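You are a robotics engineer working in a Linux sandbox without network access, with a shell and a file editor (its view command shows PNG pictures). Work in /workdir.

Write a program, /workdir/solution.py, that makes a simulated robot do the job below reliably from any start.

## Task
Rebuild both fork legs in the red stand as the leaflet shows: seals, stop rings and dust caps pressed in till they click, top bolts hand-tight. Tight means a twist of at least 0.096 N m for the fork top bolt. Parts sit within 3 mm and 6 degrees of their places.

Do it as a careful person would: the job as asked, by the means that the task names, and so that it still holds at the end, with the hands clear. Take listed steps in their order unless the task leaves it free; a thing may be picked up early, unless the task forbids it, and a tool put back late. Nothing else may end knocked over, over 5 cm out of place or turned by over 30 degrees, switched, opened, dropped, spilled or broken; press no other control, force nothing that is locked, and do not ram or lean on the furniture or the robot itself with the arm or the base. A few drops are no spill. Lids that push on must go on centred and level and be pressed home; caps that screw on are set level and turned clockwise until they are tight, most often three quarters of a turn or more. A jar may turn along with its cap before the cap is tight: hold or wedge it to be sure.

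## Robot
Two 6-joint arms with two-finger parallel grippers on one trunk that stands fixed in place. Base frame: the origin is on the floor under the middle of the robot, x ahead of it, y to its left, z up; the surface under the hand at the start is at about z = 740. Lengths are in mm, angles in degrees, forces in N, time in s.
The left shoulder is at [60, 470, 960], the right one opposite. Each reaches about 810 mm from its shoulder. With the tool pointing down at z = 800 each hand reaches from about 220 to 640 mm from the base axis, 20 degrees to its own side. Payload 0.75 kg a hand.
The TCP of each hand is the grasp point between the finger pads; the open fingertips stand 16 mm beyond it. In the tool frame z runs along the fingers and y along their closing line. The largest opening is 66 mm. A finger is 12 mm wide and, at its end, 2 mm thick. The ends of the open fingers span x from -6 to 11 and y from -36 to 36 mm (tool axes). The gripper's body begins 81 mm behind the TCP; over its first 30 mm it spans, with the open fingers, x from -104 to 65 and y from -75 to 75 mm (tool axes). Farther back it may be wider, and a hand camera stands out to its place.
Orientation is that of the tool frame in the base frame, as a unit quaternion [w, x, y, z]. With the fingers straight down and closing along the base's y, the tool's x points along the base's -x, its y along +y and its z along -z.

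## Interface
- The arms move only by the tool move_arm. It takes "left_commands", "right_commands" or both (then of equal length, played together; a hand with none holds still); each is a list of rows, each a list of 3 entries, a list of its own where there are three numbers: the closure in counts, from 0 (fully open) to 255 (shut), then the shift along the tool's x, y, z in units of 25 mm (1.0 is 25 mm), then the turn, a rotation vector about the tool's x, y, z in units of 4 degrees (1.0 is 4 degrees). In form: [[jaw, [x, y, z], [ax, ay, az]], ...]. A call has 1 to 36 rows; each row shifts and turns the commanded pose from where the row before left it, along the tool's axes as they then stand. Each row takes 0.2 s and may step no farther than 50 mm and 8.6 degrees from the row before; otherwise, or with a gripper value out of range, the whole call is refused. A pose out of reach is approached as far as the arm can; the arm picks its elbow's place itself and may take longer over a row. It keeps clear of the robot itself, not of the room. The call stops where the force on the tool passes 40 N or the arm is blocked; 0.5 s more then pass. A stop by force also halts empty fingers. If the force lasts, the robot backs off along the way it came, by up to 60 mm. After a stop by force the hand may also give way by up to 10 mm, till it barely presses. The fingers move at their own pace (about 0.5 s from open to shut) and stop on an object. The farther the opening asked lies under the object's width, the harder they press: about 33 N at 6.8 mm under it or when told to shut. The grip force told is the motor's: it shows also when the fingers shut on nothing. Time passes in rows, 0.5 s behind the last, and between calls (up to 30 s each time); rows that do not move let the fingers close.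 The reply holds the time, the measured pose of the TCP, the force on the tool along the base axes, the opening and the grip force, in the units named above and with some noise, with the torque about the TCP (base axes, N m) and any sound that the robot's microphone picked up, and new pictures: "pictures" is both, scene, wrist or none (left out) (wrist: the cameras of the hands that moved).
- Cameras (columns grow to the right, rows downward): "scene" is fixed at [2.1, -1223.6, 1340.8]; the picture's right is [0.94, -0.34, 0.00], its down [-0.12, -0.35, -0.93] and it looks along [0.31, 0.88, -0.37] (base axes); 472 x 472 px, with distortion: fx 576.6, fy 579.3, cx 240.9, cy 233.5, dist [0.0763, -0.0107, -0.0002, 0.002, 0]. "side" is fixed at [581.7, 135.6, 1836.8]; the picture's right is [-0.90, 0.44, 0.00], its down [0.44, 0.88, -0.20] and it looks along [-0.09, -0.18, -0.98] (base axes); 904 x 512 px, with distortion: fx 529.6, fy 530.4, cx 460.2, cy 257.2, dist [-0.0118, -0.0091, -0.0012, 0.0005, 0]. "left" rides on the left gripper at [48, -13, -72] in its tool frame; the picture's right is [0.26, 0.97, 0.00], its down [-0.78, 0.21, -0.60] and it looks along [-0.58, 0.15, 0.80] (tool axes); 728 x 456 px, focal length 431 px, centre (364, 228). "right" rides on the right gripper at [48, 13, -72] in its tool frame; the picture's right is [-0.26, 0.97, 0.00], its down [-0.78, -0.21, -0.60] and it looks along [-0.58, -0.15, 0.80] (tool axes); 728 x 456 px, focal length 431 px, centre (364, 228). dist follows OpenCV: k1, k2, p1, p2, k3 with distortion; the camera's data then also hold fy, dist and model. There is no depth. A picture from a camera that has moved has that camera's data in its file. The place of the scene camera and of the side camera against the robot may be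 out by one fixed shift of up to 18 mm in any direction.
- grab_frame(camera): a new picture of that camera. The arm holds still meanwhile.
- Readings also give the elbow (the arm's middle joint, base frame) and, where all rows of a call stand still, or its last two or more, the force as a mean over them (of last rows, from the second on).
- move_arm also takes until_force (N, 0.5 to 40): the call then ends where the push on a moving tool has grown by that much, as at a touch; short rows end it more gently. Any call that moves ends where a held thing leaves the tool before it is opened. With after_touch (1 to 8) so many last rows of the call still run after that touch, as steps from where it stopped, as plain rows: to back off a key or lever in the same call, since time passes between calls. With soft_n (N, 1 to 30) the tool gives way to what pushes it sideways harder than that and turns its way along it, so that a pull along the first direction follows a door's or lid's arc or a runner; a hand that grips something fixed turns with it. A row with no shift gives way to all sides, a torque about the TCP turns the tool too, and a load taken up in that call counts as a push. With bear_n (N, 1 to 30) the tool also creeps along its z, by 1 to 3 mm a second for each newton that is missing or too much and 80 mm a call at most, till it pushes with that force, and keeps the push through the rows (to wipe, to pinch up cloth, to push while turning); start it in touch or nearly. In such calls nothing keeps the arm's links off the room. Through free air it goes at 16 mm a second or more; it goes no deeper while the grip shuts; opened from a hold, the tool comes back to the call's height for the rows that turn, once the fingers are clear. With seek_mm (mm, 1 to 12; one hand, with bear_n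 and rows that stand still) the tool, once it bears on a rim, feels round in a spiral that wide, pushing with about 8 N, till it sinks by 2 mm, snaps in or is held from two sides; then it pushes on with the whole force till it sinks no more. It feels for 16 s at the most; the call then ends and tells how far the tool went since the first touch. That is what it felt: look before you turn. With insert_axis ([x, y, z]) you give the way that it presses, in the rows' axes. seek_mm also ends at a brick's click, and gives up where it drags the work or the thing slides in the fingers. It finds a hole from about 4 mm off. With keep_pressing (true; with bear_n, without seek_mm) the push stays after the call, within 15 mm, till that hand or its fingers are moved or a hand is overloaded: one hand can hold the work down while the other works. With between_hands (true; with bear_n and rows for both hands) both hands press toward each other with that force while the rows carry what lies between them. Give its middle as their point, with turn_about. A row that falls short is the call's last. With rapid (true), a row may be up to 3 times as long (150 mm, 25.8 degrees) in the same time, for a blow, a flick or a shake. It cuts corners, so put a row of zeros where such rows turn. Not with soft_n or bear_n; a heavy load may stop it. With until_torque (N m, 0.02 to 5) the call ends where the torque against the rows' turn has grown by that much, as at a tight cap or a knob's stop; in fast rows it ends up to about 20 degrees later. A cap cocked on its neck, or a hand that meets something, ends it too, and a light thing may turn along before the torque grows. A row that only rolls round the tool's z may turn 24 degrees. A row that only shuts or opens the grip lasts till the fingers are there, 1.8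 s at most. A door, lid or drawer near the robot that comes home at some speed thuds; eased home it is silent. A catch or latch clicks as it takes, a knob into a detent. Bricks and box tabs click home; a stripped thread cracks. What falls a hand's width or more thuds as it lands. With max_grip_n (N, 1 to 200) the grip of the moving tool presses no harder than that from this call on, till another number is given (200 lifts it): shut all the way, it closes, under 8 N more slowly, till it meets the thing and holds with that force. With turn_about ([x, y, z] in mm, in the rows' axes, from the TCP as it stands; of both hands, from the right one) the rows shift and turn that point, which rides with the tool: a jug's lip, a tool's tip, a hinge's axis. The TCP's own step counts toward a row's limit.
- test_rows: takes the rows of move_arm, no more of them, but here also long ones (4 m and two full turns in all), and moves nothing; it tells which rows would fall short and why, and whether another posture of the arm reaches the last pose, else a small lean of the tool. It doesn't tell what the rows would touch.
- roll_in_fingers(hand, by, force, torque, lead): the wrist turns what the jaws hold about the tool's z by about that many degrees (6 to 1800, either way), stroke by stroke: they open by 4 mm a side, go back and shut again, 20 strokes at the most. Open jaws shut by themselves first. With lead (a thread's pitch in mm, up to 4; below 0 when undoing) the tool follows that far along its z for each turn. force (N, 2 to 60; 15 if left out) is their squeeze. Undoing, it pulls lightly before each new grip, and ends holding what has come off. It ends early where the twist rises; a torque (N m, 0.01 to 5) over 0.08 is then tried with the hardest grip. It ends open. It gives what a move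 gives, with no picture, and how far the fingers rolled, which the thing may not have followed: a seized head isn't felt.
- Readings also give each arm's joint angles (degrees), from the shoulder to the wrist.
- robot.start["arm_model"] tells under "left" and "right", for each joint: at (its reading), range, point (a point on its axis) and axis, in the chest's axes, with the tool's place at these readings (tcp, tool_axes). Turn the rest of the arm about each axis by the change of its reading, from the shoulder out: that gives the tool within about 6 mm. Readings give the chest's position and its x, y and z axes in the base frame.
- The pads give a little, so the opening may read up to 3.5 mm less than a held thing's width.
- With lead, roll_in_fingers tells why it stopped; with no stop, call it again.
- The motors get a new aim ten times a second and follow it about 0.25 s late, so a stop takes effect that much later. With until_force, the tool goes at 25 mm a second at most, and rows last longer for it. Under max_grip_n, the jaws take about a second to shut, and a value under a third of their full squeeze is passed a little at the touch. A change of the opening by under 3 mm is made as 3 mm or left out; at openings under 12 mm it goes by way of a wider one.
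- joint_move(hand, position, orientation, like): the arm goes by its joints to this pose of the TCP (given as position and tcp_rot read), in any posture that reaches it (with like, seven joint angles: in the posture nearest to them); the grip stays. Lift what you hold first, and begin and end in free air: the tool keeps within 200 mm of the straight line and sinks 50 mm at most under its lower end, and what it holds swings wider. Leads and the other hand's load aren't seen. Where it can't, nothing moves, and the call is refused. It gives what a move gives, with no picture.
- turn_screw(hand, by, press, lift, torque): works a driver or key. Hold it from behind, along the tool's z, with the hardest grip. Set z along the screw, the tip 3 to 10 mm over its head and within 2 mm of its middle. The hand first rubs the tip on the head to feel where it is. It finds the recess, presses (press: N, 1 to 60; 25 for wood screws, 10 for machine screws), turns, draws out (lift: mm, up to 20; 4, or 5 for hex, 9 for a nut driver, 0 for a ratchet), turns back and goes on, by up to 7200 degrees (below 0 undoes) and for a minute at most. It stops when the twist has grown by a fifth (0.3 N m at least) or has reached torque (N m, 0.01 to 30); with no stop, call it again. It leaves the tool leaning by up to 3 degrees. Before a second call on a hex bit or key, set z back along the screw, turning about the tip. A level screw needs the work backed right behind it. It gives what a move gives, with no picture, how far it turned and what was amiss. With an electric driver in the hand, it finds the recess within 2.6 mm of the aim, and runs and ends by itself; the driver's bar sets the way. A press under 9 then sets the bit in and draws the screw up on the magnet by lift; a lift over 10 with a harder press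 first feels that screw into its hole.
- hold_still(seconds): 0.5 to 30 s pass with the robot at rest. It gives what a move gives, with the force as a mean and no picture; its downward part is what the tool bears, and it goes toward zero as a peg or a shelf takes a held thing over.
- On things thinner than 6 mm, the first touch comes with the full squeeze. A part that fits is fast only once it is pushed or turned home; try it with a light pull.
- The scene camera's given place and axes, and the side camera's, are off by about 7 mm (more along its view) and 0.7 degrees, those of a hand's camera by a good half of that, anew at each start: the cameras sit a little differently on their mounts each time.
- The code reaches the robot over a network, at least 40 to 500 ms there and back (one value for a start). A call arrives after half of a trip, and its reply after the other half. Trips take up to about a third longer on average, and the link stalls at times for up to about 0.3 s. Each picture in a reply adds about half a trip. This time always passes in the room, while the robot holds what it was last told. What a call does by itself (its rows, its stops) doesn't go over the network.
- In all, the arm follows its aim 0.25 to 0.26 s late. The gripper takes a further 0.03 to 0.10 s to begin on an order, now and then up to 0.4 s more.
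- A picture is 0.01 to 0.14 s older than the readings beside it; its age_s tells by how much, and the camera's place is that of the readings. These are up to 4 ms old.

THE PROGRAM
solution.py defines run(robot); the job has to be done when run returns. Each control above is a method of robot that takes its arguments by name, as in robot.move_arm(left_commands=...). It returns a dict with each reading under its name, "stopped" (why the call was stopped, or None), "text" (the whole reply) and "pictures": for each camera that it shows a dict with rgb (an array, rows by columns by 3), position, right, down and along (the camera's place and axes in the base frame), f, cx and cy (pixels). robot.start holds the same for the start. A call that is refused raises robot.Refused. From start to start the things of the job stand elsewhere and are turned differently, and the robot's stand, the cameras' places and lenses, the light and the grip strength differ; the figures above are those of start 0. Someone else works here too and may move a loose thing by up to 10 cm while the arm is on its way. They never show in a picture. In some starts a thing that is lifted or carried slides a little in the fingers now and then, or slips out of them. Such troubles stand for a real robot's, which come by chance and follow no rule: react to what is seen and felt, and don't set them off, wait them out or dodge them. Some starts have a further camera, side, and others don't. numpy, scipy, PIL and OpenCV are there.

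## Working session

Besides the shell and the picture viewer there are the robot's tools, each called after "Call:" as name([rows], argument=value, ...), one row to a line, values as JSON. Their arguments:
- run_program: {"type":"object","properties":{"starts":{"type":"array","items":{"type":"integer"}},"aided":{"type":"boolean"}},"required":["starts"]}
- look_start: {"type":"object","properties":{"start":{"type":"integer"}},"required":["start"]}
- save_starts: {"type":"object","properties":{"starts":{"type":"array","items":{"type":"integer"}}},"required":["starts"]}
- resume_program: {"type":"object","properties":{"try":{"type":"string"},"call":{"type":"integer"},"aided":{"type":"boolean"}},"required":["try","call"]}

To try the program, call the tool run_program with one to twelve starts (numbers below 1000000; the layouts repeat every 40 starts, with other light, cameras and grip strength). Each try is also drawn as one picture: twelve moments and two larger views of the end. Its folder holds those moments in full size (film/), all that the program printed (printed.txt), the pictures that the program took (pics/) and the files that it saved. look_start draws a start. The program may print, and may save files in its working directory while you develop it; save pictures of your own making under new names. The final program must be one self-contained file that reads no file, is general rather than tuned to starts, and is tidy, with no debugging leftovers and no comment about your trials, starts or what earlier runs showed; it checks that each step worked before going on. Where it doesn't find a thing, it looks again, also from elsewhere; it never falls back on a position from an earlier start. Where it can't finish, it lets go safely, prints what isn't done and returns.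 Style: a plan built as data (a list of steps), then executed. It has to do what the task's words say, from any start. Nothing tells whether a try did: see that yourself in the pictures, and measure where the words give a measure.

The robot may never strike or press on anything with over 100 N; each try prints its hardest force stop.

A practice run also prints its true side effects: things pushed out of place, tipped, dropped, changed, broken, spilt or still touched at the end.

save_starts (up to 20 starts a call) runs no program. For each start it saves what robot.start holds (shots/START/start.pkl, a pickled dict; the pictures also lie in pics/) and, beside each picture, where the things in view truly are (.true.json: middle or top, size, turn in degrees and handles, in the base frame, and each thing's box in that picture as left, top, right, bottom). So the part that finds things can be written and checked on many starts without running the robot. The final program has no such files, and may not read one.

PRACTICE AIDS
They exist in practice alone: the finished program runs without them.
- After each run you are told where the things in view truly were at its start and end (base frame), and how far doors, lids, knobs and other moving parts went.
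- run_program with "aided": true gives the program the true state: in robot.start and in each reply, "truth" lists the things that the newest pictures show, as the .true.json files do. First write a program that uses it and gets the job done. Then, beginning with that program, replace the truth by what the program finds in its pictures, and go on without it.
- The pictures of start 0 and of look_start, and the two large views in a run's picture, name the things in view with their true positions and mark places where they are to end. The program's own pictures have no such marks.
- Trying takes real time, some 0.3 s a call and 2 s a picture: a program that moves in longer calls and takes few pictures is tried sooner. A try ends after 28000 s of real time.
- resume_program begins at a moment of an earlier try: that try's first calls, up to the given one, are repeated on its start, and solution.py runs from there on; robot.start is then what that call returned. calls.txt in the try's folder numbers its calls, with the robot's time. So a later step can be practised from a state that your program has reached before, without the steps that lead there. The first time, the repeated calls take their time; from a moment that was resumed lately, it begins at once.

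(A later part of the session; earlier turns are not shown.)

```bash
cd /workdir; cat src/80_plan.py; cat src/30_arm.py
```

```text
# ---------------------------------------------------------------------------------------------------- the plan

@dataclass(frozen=True)
class Step:
    leg: str
    kind: str
    actions: tuple
    words: str


LEAFLET = (
    ("washer", (Mechanic.put_in,), "washer into the mouth"),
    ("seal", (Mechanic.put_in, Mechanic.drive_home), "oil seal pressed till it clicks"),
    ("ring", (Mechanic.put_in, Mechanic.drive_home), "stop ring pressed till it clicks"),
    ("tube", (Mechanic.put_in,), "tube in, gold end down"),
    ("cap", (Mechanic.put_in, Mechanic.press_cap), "dust cap over the tube and pressed home"),
    ("damper", (Mechanic.put_in,), "damper into the tube, head up"),
    ("spring", (Mechanic.put_in,), "spring into the tube"),
    ("spacer", (Mechanic.put_in,), "spacer onto the spring"),
    ("bolt", (Mechanic.put_in, Mechanic.screw_tight), "top bolt hand-tight"),
)
TRIES, TRY_WITH_NEW_SURVEY = 9, 4
# A fit that breaks down on a poor picture is met like any other trouble.
TROUBLES = (Trouble, ValueError, IndexError, cv2.error)


def make_plan(mechanic):
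    """Both legs in the leaflet's order, first the one that lies farther from the arm that helps with it."""
    legs = sorted(HANDS, key=lambda hand: -norm((LEG[hand] - mechanic.arms[hand].other.base)[:2]))
    return [Step(leg, kind, actions, "%s leg, %s" % (leg, words)) for leg in legs for kind, actions, words in LEAFLET]


def recover(mechanic):
    """Brings both hands into free air after a trouble, and finds what has been lost."""
    for arm in mechanic.arms.values():
        arm.claims = []
        if arm.held and mechanic.off_centre(arm) < 15:
            mechanic.lift_out(arm, 25)
        elif arm.held and arm.clearance(arm.q)[0] < TRAVEL_ROOM:
            arm.rise(30, 6)
        elif arm.clearance(arm.q)[0] < TRAVEL_ROOM:
            arm.set_gap(min(FULL_GAP, max(arm.gap + 10, 34)), 2)
            arm.clear_off()
    for arm in mechanic.arms.values():
        if arm.lost:
            mechanic.trace(arm)


def attempt(mechanic, words, actions, *arguments):
    """Carries some actions out, and tries again after a trouble. Tells whether they are done."""
    for count in range(TRIES):
        try:
            if count:
                recover(mechanic)
            if count == TRY_WITH_NEW_SURVEY and arguments:
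                empty_hands(mechanic)
                mechanic.take_stock()
            for action in actions:
                action(mechanic, *arguments)
            return True
        except TROUBLES as trouble:
            print("%s: %s" % (words, trouble))
    return False


def empty_hands(mechanic):
    recover(mechanic)
    for arm in mechanic.arms.values():
        if arm.held:
            mechanic.put_aside(arm)


def open_hands(mechanic):
    """The last resort for a part that cannot be put aside: it is lowered onto what lies under it."""
    for arm in mechanic.arms.values():
        if arm.held:
            for _ in range(8):
                arm.dip(np.zeros(3), np.clip(arm.clearance(arm.q)[0] - 2, 0, 60))
            mechanic.let_go(arm)


def park_arms(mechanic):
    for arm in mechanic.arms.values():
        mechanic.park(arm)


def run(robot):
    mechanic = Mechanic(robot)
    ready = attempt(mechanic, "finding the parts", (Mechanic.take_stock,))
    undone = []
    for step in make_plan(mechanic):
        if not ready or any(other.leg == step.leg for other in undone):
            undone.append(step)
        elif not attempt(mechanic, step.words, step.actions, step.leg, step.kind):
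            undone.append(step)
            if not attempt(mechanic, "putting things aside", (empty_hands,)):
                attempt(mechanic, "letting go", (open_hands,))
    attempt(mechanic, "taking the hands away", (park_arms,))
    for step in undone:
        print("not done:", step.words)
# ---------------------------------------------------------------------------------------------------- moving an arm

USUAL_PLAY = np.array([0.16, 1.0, 0.25, 0.12, 0.17, 0.1])
USUAL_SAG = np.array([0, -0.45, -0.2, 0, -0.15, 0])
PLAY_LIMITS = np.array([[0.1, 0.9, 0.15, 0.07, 0.1, 0.06], [0.27, 1.2, 0.42, 0.2, 0.29, 0.17]])
# The lever on the shoulder for which these hold, and how its play and its sag grow with each further mm.
USUAL_LEVER, PLAY_GROWTH, SAG_GROWTH = 445.0, 0.0015, -0.003
STIFFNESS = np.array([0.75, 4.6, 4.0, 0.55, 0.9, 0.2])
TRAVEL_ROOM = 16.0
# Elbow angles under which friction may read as a push, and under which it does when shoulder and elbow turn against each other.
STRETCHED, STRETCHED_OUT = 76.0, 50.0
UNSTRETCH = np.array([0, 0, 30.0, 0, 10, 0])
SWEEP = np.array([1, 1, 0.8, 0.4, 0.5, 0.3])
NO_LOAD = np.zeros((0, 4))


class Trouble(Exception):
    """A step went wrong; it is tried again from a fresh look."""


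class Stopped(Trouble):
    """A move through free air was stopped."""


class NoWay(Trouble):
    """A posture cannot be reached through free air."""


def jaw_for(gap):
    return int(np.clip(round(255 * (1 - gap / FULL_GAP)), 0, 255))


def read_pose(reply, hand):
    w, x, y, z = reply[hand + "_tcp_rot"]
    return frame(np.array(reply[hand + "_position"]) - SHOULDER[hand], Rotation.from_quat([x, y, z, w]).as_matrix())


class Arm:
    """One arm. Joint angles q are as read; the true pose in the kit's frame follows from offsets and base.

    held is the part in its fingers, with the pose in the tool's frame, and lost is a part as it was when it left them
    unasked. claims are postures that the arm is about to take, and shunned ones have led to a trouble.
    """

    def __init__(self, robot, hand, room):
        self.robot, self.hand, self.room = robot, hand, room
        self.other = None
        self.base = SHOULDER[hand].copy()
        self.offsets, self.mount, self.light = np.zeros(6), NOMINAL_MOUNT[hand], np.full(3, 0.53)
        self.sag, self.slack, self.heading = USUAL_SAG.copy(), USUAL_PLAY.copy(), np.zeros(6)
        self.jaw, self.clicks = 0, 0
        self.held, self.lost, self.claims, self.shunned = None, None, [], []
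        self.random = np.random.default_rng(1)
        self.take_in(robot.start)
        self.command, self.aim = read_pose(robot.start, hand), self.q

    def take_in(self, reply):
        """Joins the coarse joint readings with the finer reading of the tool's place."""
        self.clicks += any(sound in reply.get("text", "") for sound in ("snap", "click"))
        self.gap, self.grip_force = reply[self.hand + "_finger_gap"], reply[self.hand + "_grasp_force"]
        self.force = np.array(reply[self.hand + "_contact_force"], float)
        q = np.array(reply[self.hand + "_joint angles"])[[0, 1, 3, 4, 5, 6]] * READING_SIGN[self.hand]
        told, model = read_pose(reply, self.hand), forward(q)[0]
        weight = np.array([0.6, 0.6, 0.6, 1, 1, 1])
        miss = np.r_[told[:3, 3] - model[:3, 3], turn_vector(told[:3, :3] @ model[:3, :3].T)]
        self.q = q + np.linalg.lstsq(np.vstack([jacobian(q) * weight[:, None], np.eye(6)]),
                                     np.r_[miss * weight, np.zeros(6)], rcond=None)[0]

    def pose_at(self, q):
        return shifted(forward(q + self.offsets)[0], self.base)

    @property
    def pose(self):
        return self.pose_at(self.q)

    def joints_for(self, pose):
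        return backward(shifted(pose, -self.base)) - self.offsets

    # -- keeping clear

    @property
    def load(self):
        if self.held is None:
            return NO_LOAD
        shape = self.held.shape
        points = np.vstack([circle(shape.radius, z, 8) for z in np.linspace(shape.bottom, shape.top, 2 + int(shape.length / 14))])
        return np.c_[carry(self.held.pose, points), np.zeros(len(points))]

    def balls(self, q, gap=None, loaded=True):
        """Centres and radii of balls that cover fingers, load, hand and arm, for rows of joint angles."""
        pose, elbow, wrist = forward(np.atleast_2d(q) + self.offsets)
        hand = np.vstack([finger_balls(self.gap if gap is None else gap), self.load if loaded else NO_LOAD, BODY_BALLS])
        share = np.linspace(0, 1, 7)[None, :, None]
        links = np.concatenate([elbow[:, None] + share * (wrist - elbow)[:, None], share[:, 2:] * elbow[:, None]], 1)
        return (np.concatenate([carry(pose, hand[:, :3]), links], 1) + self.base,
                np.r_[hand[:, 3], np.full(7, 38.0), np.full(5, 50.0)])

    def apart(self, q, their_q):
        """For rows of joint angles, the room between this arm and the other one in any of its given postures."""
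        def thinned(arm, rows):
            centres, radii = arm.balls(rows)
            used = (radii > 5) | (np.arange(len(radii)) % 5 == 0)
            return centres[:, used], radii[used]

        (centres, radii), (theirs, their_radii) = thinned(self, q), thinned(self.other, their_q)
        between = cdist(centres.reshape(-1, 3), theirs.reshape(-1, 3)) - np.tile(their_radii, len(theirs))
        return (between.min(1).reshape(centres.shape[:2]) - radii).min(1)

    def clearance(self, q):
        """For rows of joint angles, the room that the arm has. The hand keeps off the upper arm and the waist's axis."""
        q = np.atleast_2d(q)
        (centres, radii), (_, elbow, wrist) = self.balls(q), forward(q)
        hand, upper = centres[:, :-12] - self.base, unit(elbow)[:, None]
        beside = norm(hand - upper * np.clip((hand * upper).sum(-1, keepdims=True), 0, 300)) - radii[:-12]
        ahead = (wrist * about(2, q[:, 0])[:, :, 0]).sum(1)
        return np.minimum.reduce([(self.room.distance(centres) - radii).min(1), beside.min(1) - 55, ahead - 100,
                                  self.apart(q, np.array([self.other.q] + self.other.claims)) - 10])

    def dislike(self, q):
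        """A cost for postures near those that have led to a trouble."""
        return sum(6.0 * (np.abs(q - bad).max(-1) < 20) for bad in self.shunned)

    def advance(self, a, b, need):
        """How far the straight way from a to b is free."""
        path = np.linspace(a, b, int(np.abs(b - a) @ SWEEP / 1.6) + 3)
        for first in range(1, len(path), 16):
            piece = path[first:first + 16]
            free = self.clearance(piece) >= need(piece)
            if not free.all():
                return path[max(first + free.argmin() - 3, 0)]
        return b

    def route(self, goal):
        """Joint waypoints to the goal: straight, by way of a lift, or by two random trees that grow toward each other."""
        start, ends = self.q, np.array([self.q, goal])
        at_ends = self.clearance(ends)
        if at_ends[1] < -4:
            raise NoWay("the goal of the %s arm is not free" % self.hand)

        def need(q):
            return np.minimum(TRAVEL_ROOM, (at_ends - 2 + 0.5 * np.abs(q[:, None] - ends) @ SWEEP).min(1))

        def grow(tree, q, origin=None):
            if origin is None:
                origin = int(np.argmin([np.abs(node - q) @ SWEEP for node, _ in tree]))
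            reached = self.advance(tree[origin][0], q, need)
            if reached is q or np.abs(reached - tree[origin][0]) @ SWEEP > 3:
                tree.append((reached, origin))
            return reached is q

        def joined_at(i, j):
            return self.shortened(self.branch(trees[0], i)[::-1] + self.branch(trees[1], j), need)

        trees = [[(end, None)] for end in (start, goal)]
        if self.advance(start, goal, need) is goal:
            return [goal]
        for tree in trees:
            for up, back in ((40, 0), (100, 20), (180, 50), (260, 90), (330, 130)):
                pose = self.pose_at(tree[0][0])
                q = self.joints_for(shifted(pose, Z * up - back * unit((pose[:3, 3] - self.base) * [1, 1, 0])))
                if joint_room(q) < 0 or not grow(tree, q, len(tree) - 1):
                    break
        for i, j in sorted(itertools.product(range(len(trees[0])), range(len(trees[1]))), key=sum)[1:]:
            if self.advance(trees[0][i][0], trees[1][j][0], need) is trees[1][j][0]:
                return joined_at(i, j)
        for attempt in range(500):
            tree, other = trees[attempt % 2], trees[1 - attempt % 2]
            near = start + (goal - start) * self.random.uniform(0, 1, 6) if attempt % 4 < 2 else tree[0][0]
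            count = len(tree)
            grow(tree, np.clip(near + self.random.normal(0, 25, 6) - [0, 10, 0, 0, 0, 0], JOINT_LOW + UNSTRETCH, JOINT_HIGH))
            if len(tree) > count and grow(other, tree[-1][0]):
                return joined_at(len(trees[0]) - 1, len(trees[1]) - 1)
        raise NoWay("no free way for the %s arm" % self.hand)

    @staticmethod
    def branch(tree, index):
        nodes = []
        while index is not None:
            node, index = tree[index]
            nodes.append(node)
        return nodes

    def shortened(self, nodes, need):
        path, i = [], 0
        while i < len(nodes) - 1:
            i = next(j for j in range(len(nodes) - 1, i, -1)
                     if j == i + 1 or self.advance(nodes[i], nodes[j], need) is nodes[j])
            path.append(nodes[i])
        return path

    # -- commands

    def send(self, **arguments):
        try:
            reply = self.robot.move_arm(**arguments)
        except self.robot.Refused as refusal:
            raise Trouble("a move was refused: %s" % refusal)
        self.take_in(reply)
        self.other.take_in(reply)
        return reply

    def play(self, aims, **options):
        """Sends joint aims as rows and keeps track of the commanded pose. Gives the reason of a stop, if any.

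        The robot takes shifts to a tenth of a mm and turns to a hundredth of a degree, so the rows are rounded likewise.
        """
        rows, poses, pose = [], [], self.command
        for goal in forward(np.array(aims))[0]:
            way = inverse(pose) @ goal
            for left in range(int(max(norm(way[:3, 3]) / 49, norm(turn_vector(way[:3, :3])) / 8.5)) + 1, 0, -1):
                way = inverse(pose) @ goal
                step, spin = np.round(way[:3, 3] / left, 1), np.round(turn_vector(way[:3, :3]) / left, 2)
                rows.append([int(self.jaw), (step / 25).tolist(), (spin / 4).tolist()])
                pose = pose @ frame(step, turn(spin))
                poses.append(pose)
        self.aim = aims[-1]
        for first in range(0, len(rows), 36):
            reply = self.send(**{self.hand + "_commands": rows[first:first + 36]}, **options)
            self.command = poses[first:first + 36][-1]
            if reply["stopped"]:
                self.command, self.aim = read_pose(reply, self.hand), self.q
                return reply["stopped"]
            if self.hand + " hand out of reach" in reply["text"] and norm(self.command[:3, 3] - forward(self.q)[0][:3, 3]) > 25:
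                self.shunned.append(aims[-1])
                self.resume()
                return "kept from its way"
        return None

    def resume(self):
        """Takes the pose in which the arm has come to rest for the commanded one."""
        self.sag = USUAL_SAG.copy()
        self.aim = self.q + self.sag + SAG_GROWTH * self.strain(self.q)
        self.command = forward(self.aim)[0]

    def lose(self):
        self.lost, self.held = Part(self.held.kind, self.pose @ self.held.pose), None
        raise Trouble("the %s is no longer in the %s hand" % (self.lost.kind, self.hand))

    def feels_held(self):
        """Whether opening and grip force fit the part that the hand is thought to hold."""
        shape = self.held.shape
        widest = np.hypot(2 * shape.radius, shape.length * (shape.length < 30))
        return 1.2 * shape.radius < self.gap < widest + 3 and (self.jaw == 255 or self.grip_force > 0.45)

    def strain(self, q):
        """For rows of joint angles, by how much the lever on each joint is longer than usual, as far as that counts."""
        pose, _, wrist = forward(q)
        lever = 0.6 * norm(wrist[..., :2]) + 0.4 * norm(pose[..., :2, 3]) + 90 * bool(self.held and self.held.kind == "tube")
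        return np.multiply.outer(lever - USUAL_LEVER, [0, 1, 0, 0, 0, 0])

    def follow(self, path, touching=False, **options):
        """Leads the joints along a path. The aim of each that moves runs ahead by the slack that friction leaves, and by the sag.

        In free air both are learnt from what falls short, and a stop is a trouble. In touch a stop is told instead.
        """
        start, strain = self.q, self.strain(path)
        moves = np.diff(np.vstack([start, path]), axis=0)
        ways = np.sign(moves) * (np.abs(moves) * len(path) > 0.02)
        lead = np.where(ways.any(0), self.sag + SAG_GROWTH * strain, self.aim - start)
        aims = list(path + lead + ways * (self.slack + PLAY_GROWTH * strain))
        aims[-1] += 0.4 * self.slack * [0, ways[-1, 1] == 0, 0, 0, 0, 0]
        stopped = self.play([(self.aim + aims[0]) / 2] + aims + [aims[-1]] * 2 + [path[-1] + lead[-1]], **options)
        if stopped and "left the tool" in stopped and self.held:
            self.play([self.aim] * 3)
            if not self.feels_held():
                self.lose()
        way = ways[-1]
        short = (path[-1] - self.q) * np.abs(way)
        short += 0.04 * way * ((self.q - start) * way < 0.015)
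        if not touching:
            if stopped:
                raise Stopped("the %s arm was %s" % (self.hand, stopped))
            reverse = (way * self.heading < 0) & (np.abs(path[-1] - start) < 2)
            self.slack = np.clip(self.slack + 0.2 * short * way * reverse, *PLAY_LIMITS)
            self.sag = self.sag + np.clip(np.where(reverse, 0.3, 0.5) * short, -0.7, 0.7)
        self.heading = np.where(way == 0, self.heading, way)
        return stopped

    def paced(self, waypoints, haste):
        """A path through waypoints that starts and ends gently and slows down where the elbow is stretched."""
        path = [self.q]
        for waypoint in waypoints:
            start, shares = path[-1], np.linspace(0, 1, 30)
            q = start + np.outer(shares, waypoint - start)
            poses = forward(q)[0]
            rows = np.maximum(norm(np.diff(poses[:, :3, 3], axis=0)) / 42,
                              norm(turn_vector(np.swapaxes(poses[:-1, :3, :3], 1, 2) @ poses[1:, :3, :3])) / 8.0)
            clock = np.r_[0, np.cumsum(rows / (haste * np.clip((q[1:, 2] - 38) / 42, 0.2, 1)) + 1e-6)]
            ticks = np.linspace(0, clock[-1], int(clock[-1]) + 3)[1:]
            path += list(start + np.outer(np.interp(ticks, clock, shares), waypoint - start))
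        return np.array([path[0] + 0.3 * (path[1] - path[0])] + path[1:-1]
                        + [path[-1] + share * (path[-2] - path[-1]) for share in (0.4, 0.1, 0)])

    def unstretch(self, goal):
        """Begins a way that bends a stretched arm with the shoulder alone and then the elbow alone, if there is room."""
        for lift in (12, 7) * int(self.q[2] < min(STRETCHED_OUT, goal[2] - 12)):
            raised = self.q - [0, lift, 0, 0, 0, 0]
            bent = raised + [0, 0, lift + 2, 0, 0, 0]
            ways = np.vstack([np.linspace(self.q, raised, 8), np.linspace(raised, bent, 8)])
            room = self.clearance(ways)
            if room.min() > min(room[0] - 1, TRAVEL_ROOM):
                self.follow(self.paced([raised - [0, 0, 0.3, 0, 0, 0]], 1.0))
                self.follow(self.paced([bent + [0, 0.3, 0, 0, 0, 0]], 1.0))
                return

    def travel(self, goal):
        """Goes to joint angles through free air. A stretched arm may read its own friction as a push, and goes on slower.

        Sag beyond the usual is put down in part to an error in the reckoning of the commanded pose.
        """
        drift = 0.6 * (self.sag - USUAL_SAG)
        self.command = forward(self.aim - drift)[0] @ inverse(forward(self.aim)[0]) @ self.command
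        self.aim, self.sag = self.aim - drift, self.sag - drift
        for haste in (1.0, 0.5, 0.4, 0.3, 0.3, 0.3, 0.3, 0.3):
            try:
                self.unstretch(goal)
                self.follow(self.paced(self.route(goal), haste))
                if haste < 1 or np.abs(self.q - goal).max() < 2.5:
                    return
                self.resume()
            except Stopped as stop:
                if self.q[2] > STRETCHED or "force" not in str(stop):
                    raise
        raise Trouble("the %s arm does not get on" % self.hand)

    def travel_to_any(self, goals):
        """Goes to the first of some postures to which there is a way. Tells whether there was one."""
        for goal in goals:
            try:
                self.travel(goal)
                return True
            except NoWay:
                self.shunned.append(goal)
        return False

    def glide(self, goal, pace=8.0, **options):
        """Goes straight to a pose, at so many mm a row."""
        start = self.pose
        count = int(max(norm(goal[:3, 3] - start[:3, 3]) / pace,
                        norm(turn_vector(start[:3, :3].T @ goal[:3, :3])) / 5)) + 1
        shares = np.r_[np.arange(1, count), count - 0.3, count] / count
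        path = self.joints_for(np.array([blend(start, goal, share) for share in shares]))
        if np.abs(np.diff(np.vstack([self.q, path]), axis=0)).max() > 25 or path[:, 2].min() < 14:
            raise NoWay("the %s arm cannot go straight to its goal" % self.hand)
        return self.follow(path, **options)

    def rise(self, height, pace=8.0, guided=False):
        """Lifts the tool straight up or else by the shoulder alone, as a stretched arm does unless its load is in a guide."""
        goal, tcp, stopped = shifted(self.pose, Z * height), np.zeros(3), "too stretched"
        if self.q[2] > STRETCHED_OUT or guided:
            with contextlib.suppress(NoWay):
                stopped = self.glide(goal, pace, touching=True)
                if stopped and self.q[2] > STRETCHED:
                    raise Stopped("the %s arm was %s" % (self.hand, stopped))
        if stopped:
            raised = self.dipped(self.q, tcp, self.above(goal, tcp)) - [0, 0, 0.3, 0, 0, 0]
            stopped = self.follow(np.linspace(self.q, raised, int(height / pace) + 3)[1:], touching=True)
        if self.held and not guided and self.q[1] > 55 and -self.above(goal, tcp) > max(0.65 * height, 25):
            self.fold_in()
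        elif stopped:
            raise Stopped("the %s arm was %s" % (self.hand, stopped))

    def fold_in(self):
        """Lifts a load that is too far out for the shoulder by the elbow, and shortens its lever by the wrist."""
        self.follow(np.linspace(self.q, self.q - [0, 0, np.clip(self.q[2] - 31, 2, 7), 0, 0, 0], 8)[1:], touching=True)
        turns = self.random.uniform(-60, 60, (600, 6)) * [0, 0, 0, 1, 1, 1]
        turns = turns[joint_room(self.q * [1, 0, 1, 1, 1, 1] + turns) > 0]
        poses, outward = forward(self.q + turns)[0], about(2, self.q[0])[:, 0]
        lever = (poses + poses @ self.held.pose)[:, :3, 3] @ outward
        for goal in self.q + turns[np.argsort(lever + norm(turns))]:
            if self.advance(self.q, goal, lambda q: 12) is goal:
                self.follow(self.paced([goal], 2.0))
                return

    def above(self, goal, point):
        return carry(self.pose, point)[2] - carry(goal, point)[2]

    def miss(self, goal, point, after_dip=False):
        """The shift of a point of the tool and the turn that lead to a goal pose, now or after a dip to its height."""
        pose = self.pose_at(self.dipped(self.q, point, self.above(goal, point) * after_dip))
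        return np.r_[carry(goal, point) - carry(pose, point), turn_vector(goal[:3, :3] @ pose[:3, :3].T)]

    def settle(self, goal, point, within, lean, tries, height=1.0, hover=None):
        """Nudges as few joints as will do till a point of the tool is where the goal pose has it, or something is in the way.

        With hover, a range of heights, the point stays that far over the goal, where a dip will lead it there.
        """
        sag, weight = self.sag, 1 / np.array([within, within, height, lean, lean, lean])
        for left in range(tries, -1, -1):
            miss, above = self.miss(goal, point, bool(hover)), self.above(goal, point)
            astray = above - np.mean(hover) if hover and not hover[0] < above < hover[1] else 0.0
            if norm(miss[:2]) < within and abs(miss[2]) < height and norm(miss[3:]) < lean and not astray:
                return True
            if np.abs(self.sag - sag).max() > 1.1:
                self.sag = sag
                self.play([self.q + sag + SAG_GROWTH * self.strain(self.q)])
                return False
            moves = jacobian(self.q + self.offsets)
            moves[:3] += np.cross(np.radians(moves[3:].T), self.pose[:3, :3] @ point).T
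            effort, rise = 0.04 * norm(moves.T * weight), moves[2]
            if hover:
                moves = moves - np.outer(moves[:, 1], rise / rise[1])
            best = (np.inf, None)
            for used in itertools.product((0, 1), repeat=6):
                m = moves * weight[:, None] * used
                change = np.linalg.solve(m.T @ m + np.eye(6), m.T @ (miss * weight))
                cost = ((m @ change - miss * weight) ** 2).sum() + change @ change + effort ** 2 @ used
                best = min(best, (cost, change), key=lambda choice: choice[0])
            q, above = self.q + best[1], above + rise @ best[1]
            if hover and not hover[0] < above < hover[1]:
                q = self.dipped(q, point, above - np.mean(hover))
            if left:
                self.follow(q[None])
        return False

    def clear_off(self, distance=45.0):
        """Leaves what the empty fingers are at, by the freest of a few straight ways."""
        pose = self.pose
        back = -unit(pose[:3, 2] * [1, 1, 0])
        ways = unit([back + 0.15 * Z, 0.4 * Z - pose[:3, 2], Z])
        paths = [self.joints_for(shifted(np.tile(pose, (7, 1, 1)), np.outer(np.linspace(0, distance, 7), way))) for way in ways]
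        room = [np.minimum(self.clearance(path), 12).sum() + 10 * min(joint_room(path).min(), 0)
                - 10 * max(np.abs(np.diff(path, axis=0)).max() - 15, 0) for path in paths]
        self.follow(np.clip(paths[np.argmax(room)][1:], JOINT_LOW - 4, JOINT_HIGH + 4), touching=True)

    def dipped(self, q, point, depth):
        """Joint angles with the shoulder alone turned so far that a point of the tool sinks by a depth."""
        reach = norm((carry(self.pose_at(q), point) - self.base)[:2])
        return q + [0, np.degrees(depth / reach), 0, 0, 0, 0]

    def dip(self, point, depth):
        """Lowers a point of the tool by the shoulder alone: friction holds the other joints exactly as they are."""
        return self.follow(np.linspace(self.q, self.dipped(self.q, point, depth), int(abs(depth) / 2) + 3)[1:], touching=True)

    def give(self, point, force):
        """How far the joints give way to a force that the tool exerts at a point."""
        lever = self.pose[:3, :3] @ point
        moves = jacobian(self.q + self.offsets)
        return (np.degrees(moves[:3].T @ force) + moves[3:].T @ np.cross(lever, force)) / 1000 / STIFFNESS

    def push(self, point, forces):
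        """Pushes straight down at a point of the tool with one force after the other, till something clicks.

        Gives the reason of a stop, if any.
        """
        aim, clicks, trim, last = self.aim, self.clicks, np.zeros(3), 0.0
        for force in forces:
            pressing = aim + self.give(point, -Z * force - trim)
            stopped = self.play(list(np.linspace(self.aim, pressing, int(min(force - last, 6) / 1.5) + 2)[1:]) + [pressing])
            if stopped:
                return stopped
            if self.clicks > clicks:
                break
            trim, last = trim + 0.6 * np.clip(Z * force - self.force, -7, 7), force
        return self.play(list(np.linspace(self.aim, aim, int(last / 8) + 3)[1:]) + [aim])

    def set_gap(self, gap, rows=1, **options):
        self.jaw = jaw_for(gap)
        if self.play([self.aim] * rows, **options):
            self.play([self.aim] * rows, **options)
```

```bash
cd /workdir; cat tools/st.sh; ls runs/062_start262 runs/062_start264; grep -v '^ *\(send\|follow\)' runs/062_start262/printed.txt | grep -n -i 'leg,\|not done\|STEP' | head -60
```

```text
#!/bin/bash
# st.sh run stepindex pattern : lines of one step that match
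f=/workdir/runs/$1/log.txt
awk -v k=$2 '$3=="STEP"{on=($4==k)} on' $f | grep -E "$3" | grep -v -E '!! stops so far: [0-9]+, the hardest at [0-9]+ N$' | sed -e 's/, /,/g' -e 's/  */ /g' -e 's/stops so far[^|]*//' -e 's/; the commanded pose.*//' -e 's/\.0\b//g' -e 's/ bases.*//' -e 's/ yaw [-0-9.]*$//' -e 's/| q \[[^]]*\]//' -e 's/ -> None//' -e 's/,57\.[0-9]\]/]/g' | awk '{$2="";print}' | cut -c1-${W:-170}
runs/062_start262:
calls.txt
film
film.png
log.txt
nudges.pkl
pics
printed.txt
record.pkl
solution.py
state0.pkl
state1.pkl
state10.pkl
state11.pkl
state12.pkl
state2.pkl
state3.pkl
state4.pkl
state5.pkl
state6.pkl
state7.pkl
state8.pkl
state9.pkl

runs/062_start264:
calls.txt
film
film.png
log.txt
nudges.pkl
pics
printed.txt
record.pkl
solution.py
state0.pkl
state1.pkl
state10.pkl
state2.pkl
state3.pkl
state4.pkl
state5.pkl
state6.pkl
state7.pkl
state8.pkl
state9.pkl
1:left leg, tube in, gold end down: the left arm was stopped in row 4 (left hand): the force on the tool passed its limit at 40 N (the readings are from after the stop); the commanded pose is now the measured one
2:left leg, tube in, gold end down: the left arm was stopped in row 4 (left hand): the force on the tool passed its limit at 40 N (the readings are from after the stop); the commanded pose is now the measured one
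3:left leg, tube in, gold end down: the left arm was stopped in row 5 (left hand): the force on the tool passed its limit at 40 N (the readings are from after the stop); the commanded pose is now the measured one
4:left leg, tube in, gold end down: the left arm was stopped in row 5 (left hand): the force on the tool passed its limit at 40 N (the readings are from after the stop); the commanded pose is now the measured one
5:left leg, tube in, gold end down: the tube sits in the hand so that it cannot be put in
6:left leg, tube in, gold end down: the left arm does not get on
7:left leg, tube in, gold end down: the left arm does not get on
8:left leg, tube in, gold end down: the tube sits in the hand so that it cannot be put in
9:left leg, tube in, gold end down: the tube sits in the hand so that it cannot be put in
10:not done: left leg, tube in, gold end down
11:not done: left leg, dust cap over the tube and pressed home
12:not done: left leg, damper into the tube, head up
13:not done: left leg, spring into the tube
14:not done: left leg, spacer onto the spring
15:not done: left leg, top bolt hand-tight
```

```bash
cd /workdir; W=190 tools/st.sh 062_start262 12 '.' | head -150
```

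```text
992  STEP 12 left tube
992  > make_handy left tube@[564,225.5,768]^[0,57.3,0]
992  plan_pick left tube@[564,225.5,768]^[0,57.3,0] -> cost 35.8 gap 35 tilt 86 roll 180
992  < make_handy -> tube@[564,225.5,768]^[0,57.3,0]
992  > take left tube@[564,225.5,768]^[0,57.3,0]
992  plan_pick left tube@[564,225.5,768]^[0,57.3,0] -> cost 35.8 gap 35 tilt 86 roll 180
993  travel left gap 34.7/0.1 F [7,-2,-1] miss [-0.1,-0.1,0,-0.6,-0.2,0.3]
994  fit (v333) tube moved [-0.8,1.3,-0.4] turn 0.1 share 0.77 118
994  refit (v333) tube -> (tube@[563.2,226.8,767.6]^[-0.1,57.3,-0] 0.81)
995  glide left miss [0.4,0.3,0.3] gap 34.7/0.2 F [-5,3,-2]
996  fit (v334) tube moved [0.4,-0.4,-0.4] turn 0 share 0.89 147
996  refit (v334) tube -> (tube@[563.6,226.4,767.2]^[-0.1,57.3,-0] 0.81)
997  glide left miss [0.2,-1.8,1.3] gap 34.7/0 F [1,-1,0]
1002  settle left -> True 5 calls,miss [0.3,0.3,0.3] above -0.3
1003  dip 4 point [561.4,275.6,766.9] gap 34.7/0 F [2,-1,-2]
1004  set_gap left 0.00 gap 25.3 force 33.1
1005  !! stopped in row 5 (left hand): the force on the tool passed its limit at 40 N (the readings are from after the stop)
1005  > fold_in left
1007  < fold_in gap 25.5/32.8 F [22,-9,-5] held [561.1,398.3,819.1]^[-49.3,28.3,7]
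1007  rise left 45 gap 25.5/32.8 F [22,-9,-5] held [561.1,398.3,819.1]^[-49.3,28.3,7]
1008  fit (v335) tube moved [2.3,8.9,-7.1] turn 13 share 0.93 151
1008  find_in_hand left -> True held [563.4,407.2,810.7]^[-52.1,18.6,15] tip [681.5,365,776.6]
1008  < take -> True
1008  > lead_in left
1008  > bring_over left
1009  !! stopped in row 4 (left hand): the force on the tool passed its limit at 40 N (the readings are from after the stop)
1010  !! stopped in row 6 (left hand): the force on the tool passed its limit at 40 N (the readings are from after the stop)
1011  !! stopped in row 4 (left hand): the force on the tool passed its limit at 40 N (the readings are from after the stop)
1012  !! stopped in row 5 (left hand): the force on the tool passed its limit at 40 N (the readings are from after the stop)
1025  travel left gap 25.5/33.2 F [5,-8,0] held [461.9,58,1113.9]^[-0.5,-1] miss [-0.7,-0.7,2.3,2.6,-0.8,-1.7]
1026  travel right gap 66/0 F [-3,-2,-2] miss [0.2,0.3,-0.3,-0.7,-0.3,0.3]
1026  < bring_over -> (left right)
1026  > gauge (left right)
1027  fit (v336) leg moved [-1.6,0.4,-0] turn 0 share 0.80 103
1027  fit (v337) leg moved [-2.2,-1.2,0.9] turn 0 share 0.84 204
1027  fit (v336 v337) tube moved [0.7,-0.3,-0.5] turn 0.3 share 0.79 234
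1027  find_in_hand left -> True held [464.4,57.2,1114]^[-0.8,-0.7] tip [466.3,58.9,984]
1027  < gauge -> True held [464.4,57.2,1114]^[-0.8,-0.7] tip [466.3,58.9,984]
1028  !! stopped in row 4 (left hand): the force on the tool passed its limit at 40 N (the readings are from after the stop)
1028  PRINT left leg,tube in,gold end down: the left arm was stopped in row 4 (left hand): the force on the tool passed its limit at 40 N (the readings are from after the stop)
1028  > recover
1029  rise left 13.60 gap 25.5/32.8 F [14,-16,3] held [464.8,59,1116.7]^[-1.4,-0.1]
1029  > lead_in left
1029  > bring_over left
1030  travel right gap 66/0 F [0,3,-2] miss [-0,0,0.4,0.3,-0.2,-0.1]
1032  !! stopped in row 6 (left hand): the force on the tool passed its limit at 40 N (the readings are from after the stop)
1033  !! stopped in row 5 (left hand): the force on the tool passed its limit at 40 N (the readings are from after the stop)
1034  !! stopped in row 7 (left hand): the force on the tool passed its limit at 40 N (the readings are from after the stop)
1035  travel left gap 25.5/33.3 F [16,-18,3] held [464.2,60.3,1121.2]^[-0.3,0.2] miss [-0,-0.5,0.5,0.3,-0.3,-0.3]
1036  travel right gap 66/0.1 F [1,1,-1] miss [0.1,0.5,-0.3,0,-0.6,-0]
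1036  < bring_over -> (left right)
1036  > gauge (left right)
1037  fit (v338) leg moved [0.3,0.1,-0.5] turn 0 share 0.84 102
1037  fit (v339) leg moved [-2.1,-1.3,1] turn 0 share 0.80 196
1037  fit (v338 v339) tube moved [-0,0,-0.2] turn 0.1 share 0.78 232
1037  find_in_hand left -> True held [463.6,60.4,1121.4]^[-0.3,0.3] tip [464.2,59.8,991.4]
1037  < gauge -> True held [463.6,60.4,1121.4]^[-0.3,0.3] tip [464.2,59.8,991.4]
1038  !! stopped in row 4 (left hand): the force on the tool passed its limit at 40 N (the readings are from after the stop)
1038  PRINT left leg,tube in,gold end down: the left arm was stopped in row 4 (left hand): the force on the tool passed its limit at 40 N (the readings are from after the stop)
1038  > recover
1039  rise left 2 gap 25.5/32.9 F [-8,9,-13] held [462.9,60,1120.1]^[-0,0.8]
1039  > lead_in left
1039  > bring_over left
1040  travel right gap 66/0 F [0,2,-3] miss [-0.1,0,0.6,0.4,-0.4,0.1]
1041  travel left gap 25.5/33 F [-3,4,-4] held [464.9,61.7,1123.5]^[-0.1,0.5] miss [0.1,-0.1,-0.7,-0.2,0.5,-0]
1042  travel right gap 66/0 F [1,0,0] miss [-0.1,0.5,-0.1,-0.2,-0.1,0.2]
1042  < bring_over -> (left right)
1042  > gauge (left right)
1043  fit (v340) leg moved [0.1,-0.3,-0.5] turn 0 share 0.85 99
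1043  fit (v341) leg moved [-2.2,-1.3,1.1] turn 0 share 0.81 195
1043  fit (v340 v341) tube moved [0.1,-0.1,-0.8] turn 0.1 share 0.79 235
1043  find_in_hand left -> True held [464.8,61.4,1123.7]^[-0.3,0.7] tip [465.4,59.8,993.7]
1043  < gauge -> True held [464.9,61.4,1123.7]^[-0.3,0.7] tip [465.5,59.8,993.7]
1044  !! stopped in row 5 (left hand): the force on the tool passed its limit at 40 N (the readings are from after the stop)
1044  PRINT left leg,tube in,gold end down: the left arm was stopped in row 5 (left hand): the force on the tool passed its limit at 40 N (the readings are from after the stop)
1044  > recover
1045  rise left 6.72 gap 25.5/33.1 F [11,-12,0] held [465.2,58.6,1114.9]^[-0.2,1.1]
1045  > lead_in left
1045  > bring_over left
1046  travel right gap 66/0.1 F [5,-1,6] miss [-0.3,0.5,-0,0.3,0,-0.2]
1047  travel left gap 25.5/32.4 F [9,-10,2] held [464.5,59.8,1122.2]^[-0,0.5] miss [0,0,-0.8,-0.6,0.3,0.3]
1048  travel right gap 66/0.1 F [-2,-2,-2] miss [0.2,0.2,0.5,-0.1,-0.3,-0.1]
1048  < bring_over -> (left right)
1048  > gauge (left right)
1049  fit (v342) leg moved [-0,-0.1,-0.3] turn 0 share 0.86 96
1049  fit (v343) leg moved [-2.3,-1.4,1] turn 0 share 0.81 195
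1049  fit (v342 v343) tube moved [0.1,-0.1,-0.2] turn 0 share 0.77 226
1049  find_in_hand left -> True held [464.7,59.6,1122.7]^[-0.1,0.6] tip [464.9,58.3,992.7]
1049  < gauge -> True held [464.7,59.6,1122.6]^[-0.1,0.6] tip [464.9,58.3,992.6]
1050  !! stopped in row 5 (left hand): the force on the tool passed its limit at 40 N (the readings are from after the stop)
1050  PRINT left leg,tube in,gold end down: the left arm was stopped in row 5 (left hand): the force on the tool passed its limit at 40 N (the readings are from after the stop)
1050  > recover
1051  rise left 3.70 gap 25.5/33.3 F [17,-17,5] held [464.6,60.1,1115.8]^[0.2,0.8]
1051  > recover
1052  rise left 2 gap 25.5/33 F [6,-5,-2] held [464,58.4,1119.3]^[-0.1,1]
1052  > set_down left ([564,225.5,768]^[0,57.3,0])
1053  travel right gap 66/0 F [0,-2,0] miss [0,0.2,0.3,-0.1,0.1,0.2]
1057  travel left gap 25.5/32.6 F [0,1,-4] held [564.5,224.6,811.3]^[0.3,57.3,0.1] miss [0,0.5,-0.7,-0.4,0.4,0.6]
1058  fit (v344) tube moved [-0.2,0.9,0.1] turn 0.1 share 0.91 146
1058  find_in_hand left -> True held [564.4,225.3,811.8]^[0.3,57.3,0.1] tip [563.8,95.3,811.5]
1059  glide left miss [1.1,-1.9,-0.6] gap 25.5/33.3 F [-4,1,-7] held [564.5,223.6,773.2]^[0.6,57.3,0.2]
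1062  settle left -> True 3 calls,miss [0.9,0.1,-0] above 4.8
1063  dip 5.78 point [563.1,224.6,768] gap 25.5/33.5 F [18,-5,-6] held [563.1,224.6,768]^[0.6,57.3,0.2]
1064  set_gap left 37 gap 37.5 force 0
1066  fit (v345) tube moved [-0.9,0.3,-0.8] turn 0.1 share 0.93 129
1066  refit (v345) tube -> (tube@[563.1,225.8,767.2]^[-0.1,57.3,-0] 0.90)
1066  > take_stock
1067  travel left gap 66/0.1 F [4,-2,-1] miss [-0.1,-0.6,0.4,0.8,-0.7,-0.8]
1070  travel left gap 66/0.1 F [2,-1,0] miss [0.1,-0.3,-0,-0.2,-0,0.1]
1073  travel left gap 66/0 F [-1,0,-1] miss [-0.1,-0.2,-0.3,-0.2,-0.2,0.2]
1076  travel left gap 66/0 F [12,-5,1] miss [0.1,-0,-0,-0.4,-0.1,0.2]
1078  travel left gap 66/0 F [3,-3,-1] miss [0,-0.1,0.1,0.6,-0,-0.3]
1081  travel left gap 66/0.1 F [4,-1,-2] miss [0.1,0.3,-0.3,-1.2,-0.2,0.8]
1083  travel left gap 66/0.1 F [7,-3,2] miss [-0.2,-0.1,0,0.2,-0.1,-0.2]
1085  travel left gap 66/0.1 F [-4,4,-2] miss [-0.1,-0.2,0.4,0.6,0,-0.2]
1088  travel left gap 66/0.1 F [5,-2,0] miss [0.1,0.2,-0.2,-0.6,-0.1,0.2]
1090  travel left gap 66/0.1 F [-6,11,1] miss [0.2,-0,0.3,-0.1,0,0.4]
1094  travel left gap 66/0 F [-7,4,-3] miss [-0.1,0,-0.1,0.2,0.1,-0]
1098  travel left gap 66/0.1 F [-2,0,0] miss [-0.1,-0.1,-0.2,0.2,-0.2,-0.4]
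1100  travel left gap 66/0.1 F [2,-1,-2] miss [0.1,0.1,0.3,-0.1,-0.2,0.3]
1102  travel left gap 66/0 F [-2,1,0] miss [0,-0.3,0.4,-0.4,-0.1,0.2]
1104  travel left gap 66/0.1 F [10,-5,-2] miss [-0.1,0.2,-0,-0,0.1,0.1]
1106  travel left gap 66/0.1 F [6,2,8] miss [0.9,0,0.3,-0.9,-0.2,0.6]
1107  travel right gap 66/0.1 F [-2,0,-4] miss [0,0.3,0.2,-0.3,0,0.1]
1109  travel right gap 66/0.1 F [-4,-3,-2] miss [0,0.4,-0.4,-0,0.1,-0.1]
1111  travel right gap 66/0 F [-7,0,-3] miss [-0.1,0.1,0,0.3,-0,-0.2]
1113  travel right gap 66/0.1 F [4,3,-1] miss [0,0.1,-0.1,-0.2,0,-0]
1115  travel right gap 66/0 F [-10,-2,-3] miss [-0,-0.2,0.1,0.1,0.1,0.1]
1117  travel right gap 66/0 F [-3,-2,-4] miss [0.2,0,0.1,-0.4,-0.3,0.4]
1119  travel right gap 66/0.1 F [-2,-1,-4] miss [0,-0,0.1,0.3,-0.2,0]
1121  travel right gap 66/0 F [5,-1,3] miss [-0.4,-0,0,0.7,-0.1,-0.7]
1123  travel right gap 66/0.1 F [-3,-6,-1] miss [0.3,0.2,0.4,-0.4,0.3,0.1]
1127  travel right gap 66/0.1 F [-8,-3,-3] miss [-0,0.2,-0,0.2,-0.1,-0.3]
1131  travel right gap 66/0.1 F [-2,0,-2] miss [0.1,-0.1,-0.1,-0.4,-0.1,0.6]
1133  travel right gap 66/0 F [3,3,-1] miss [-0,-0.2,0.4,-0.2,-0,0.2]
1136  travel right gap 66/0 F [-4,-1,-2] miss [0.2,0,-0.2,-0.7,-0.6,1.1]
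1138  travel right gap 66/0 F [5,2,-3] miss [0.1,-0.1,0.2,0.3,0.1,-0.4]
1139  fit (v347 v350 v348) damper moved [-0.2,0.3,0.8] turn 0.1 share 0.60 542
1139  refit (v347 v350 v348) damper -> (damper@[393.8,180.3,761.8]^[0,57.3,0.1] 0.74)
1139  fit (v349 v369 v347) spring moved [0.1,0.3,0.5] turn 0 share 0.81 436
1139  refit (v349 v369 v347) spring -> (spring@[504.1,200.3,764.5]^[0,57.3,0] 0.81)
1139  fit (v369 v355 v366) driver moved [2.6,-0.1,1.1] turn 0.3 share 0.73 358
1139  refit (v369 v355 v366) driver -> (driver@[335.5,-0.6,780.2]^[0.2,-0.1] 0.88)
1139  fit (v356 v354 v369) tube moved [-0.3,0.3,0.4] turn 0.1 share 0.80 400
1139  refit (v356 v354 v369) tube -> (tube@[563.7,225.8,768.4]^[-0.1,57.3,0] 0.82)
1139  spot cap 19 ['(cap@[337.4,72,759.2]^[-0.7,-0.1] 0.85)']
1139  spot spacer 19 ['(spacer@[426.4,298.1,761.9]^[-0.4,-0.3] 0.88)']
1139  spot bolt 19 ['(bolt@[477.5,293.1,761.5]^[-0,-0.2] 0.87)']
1139  > search washer
1139  > search seal
```

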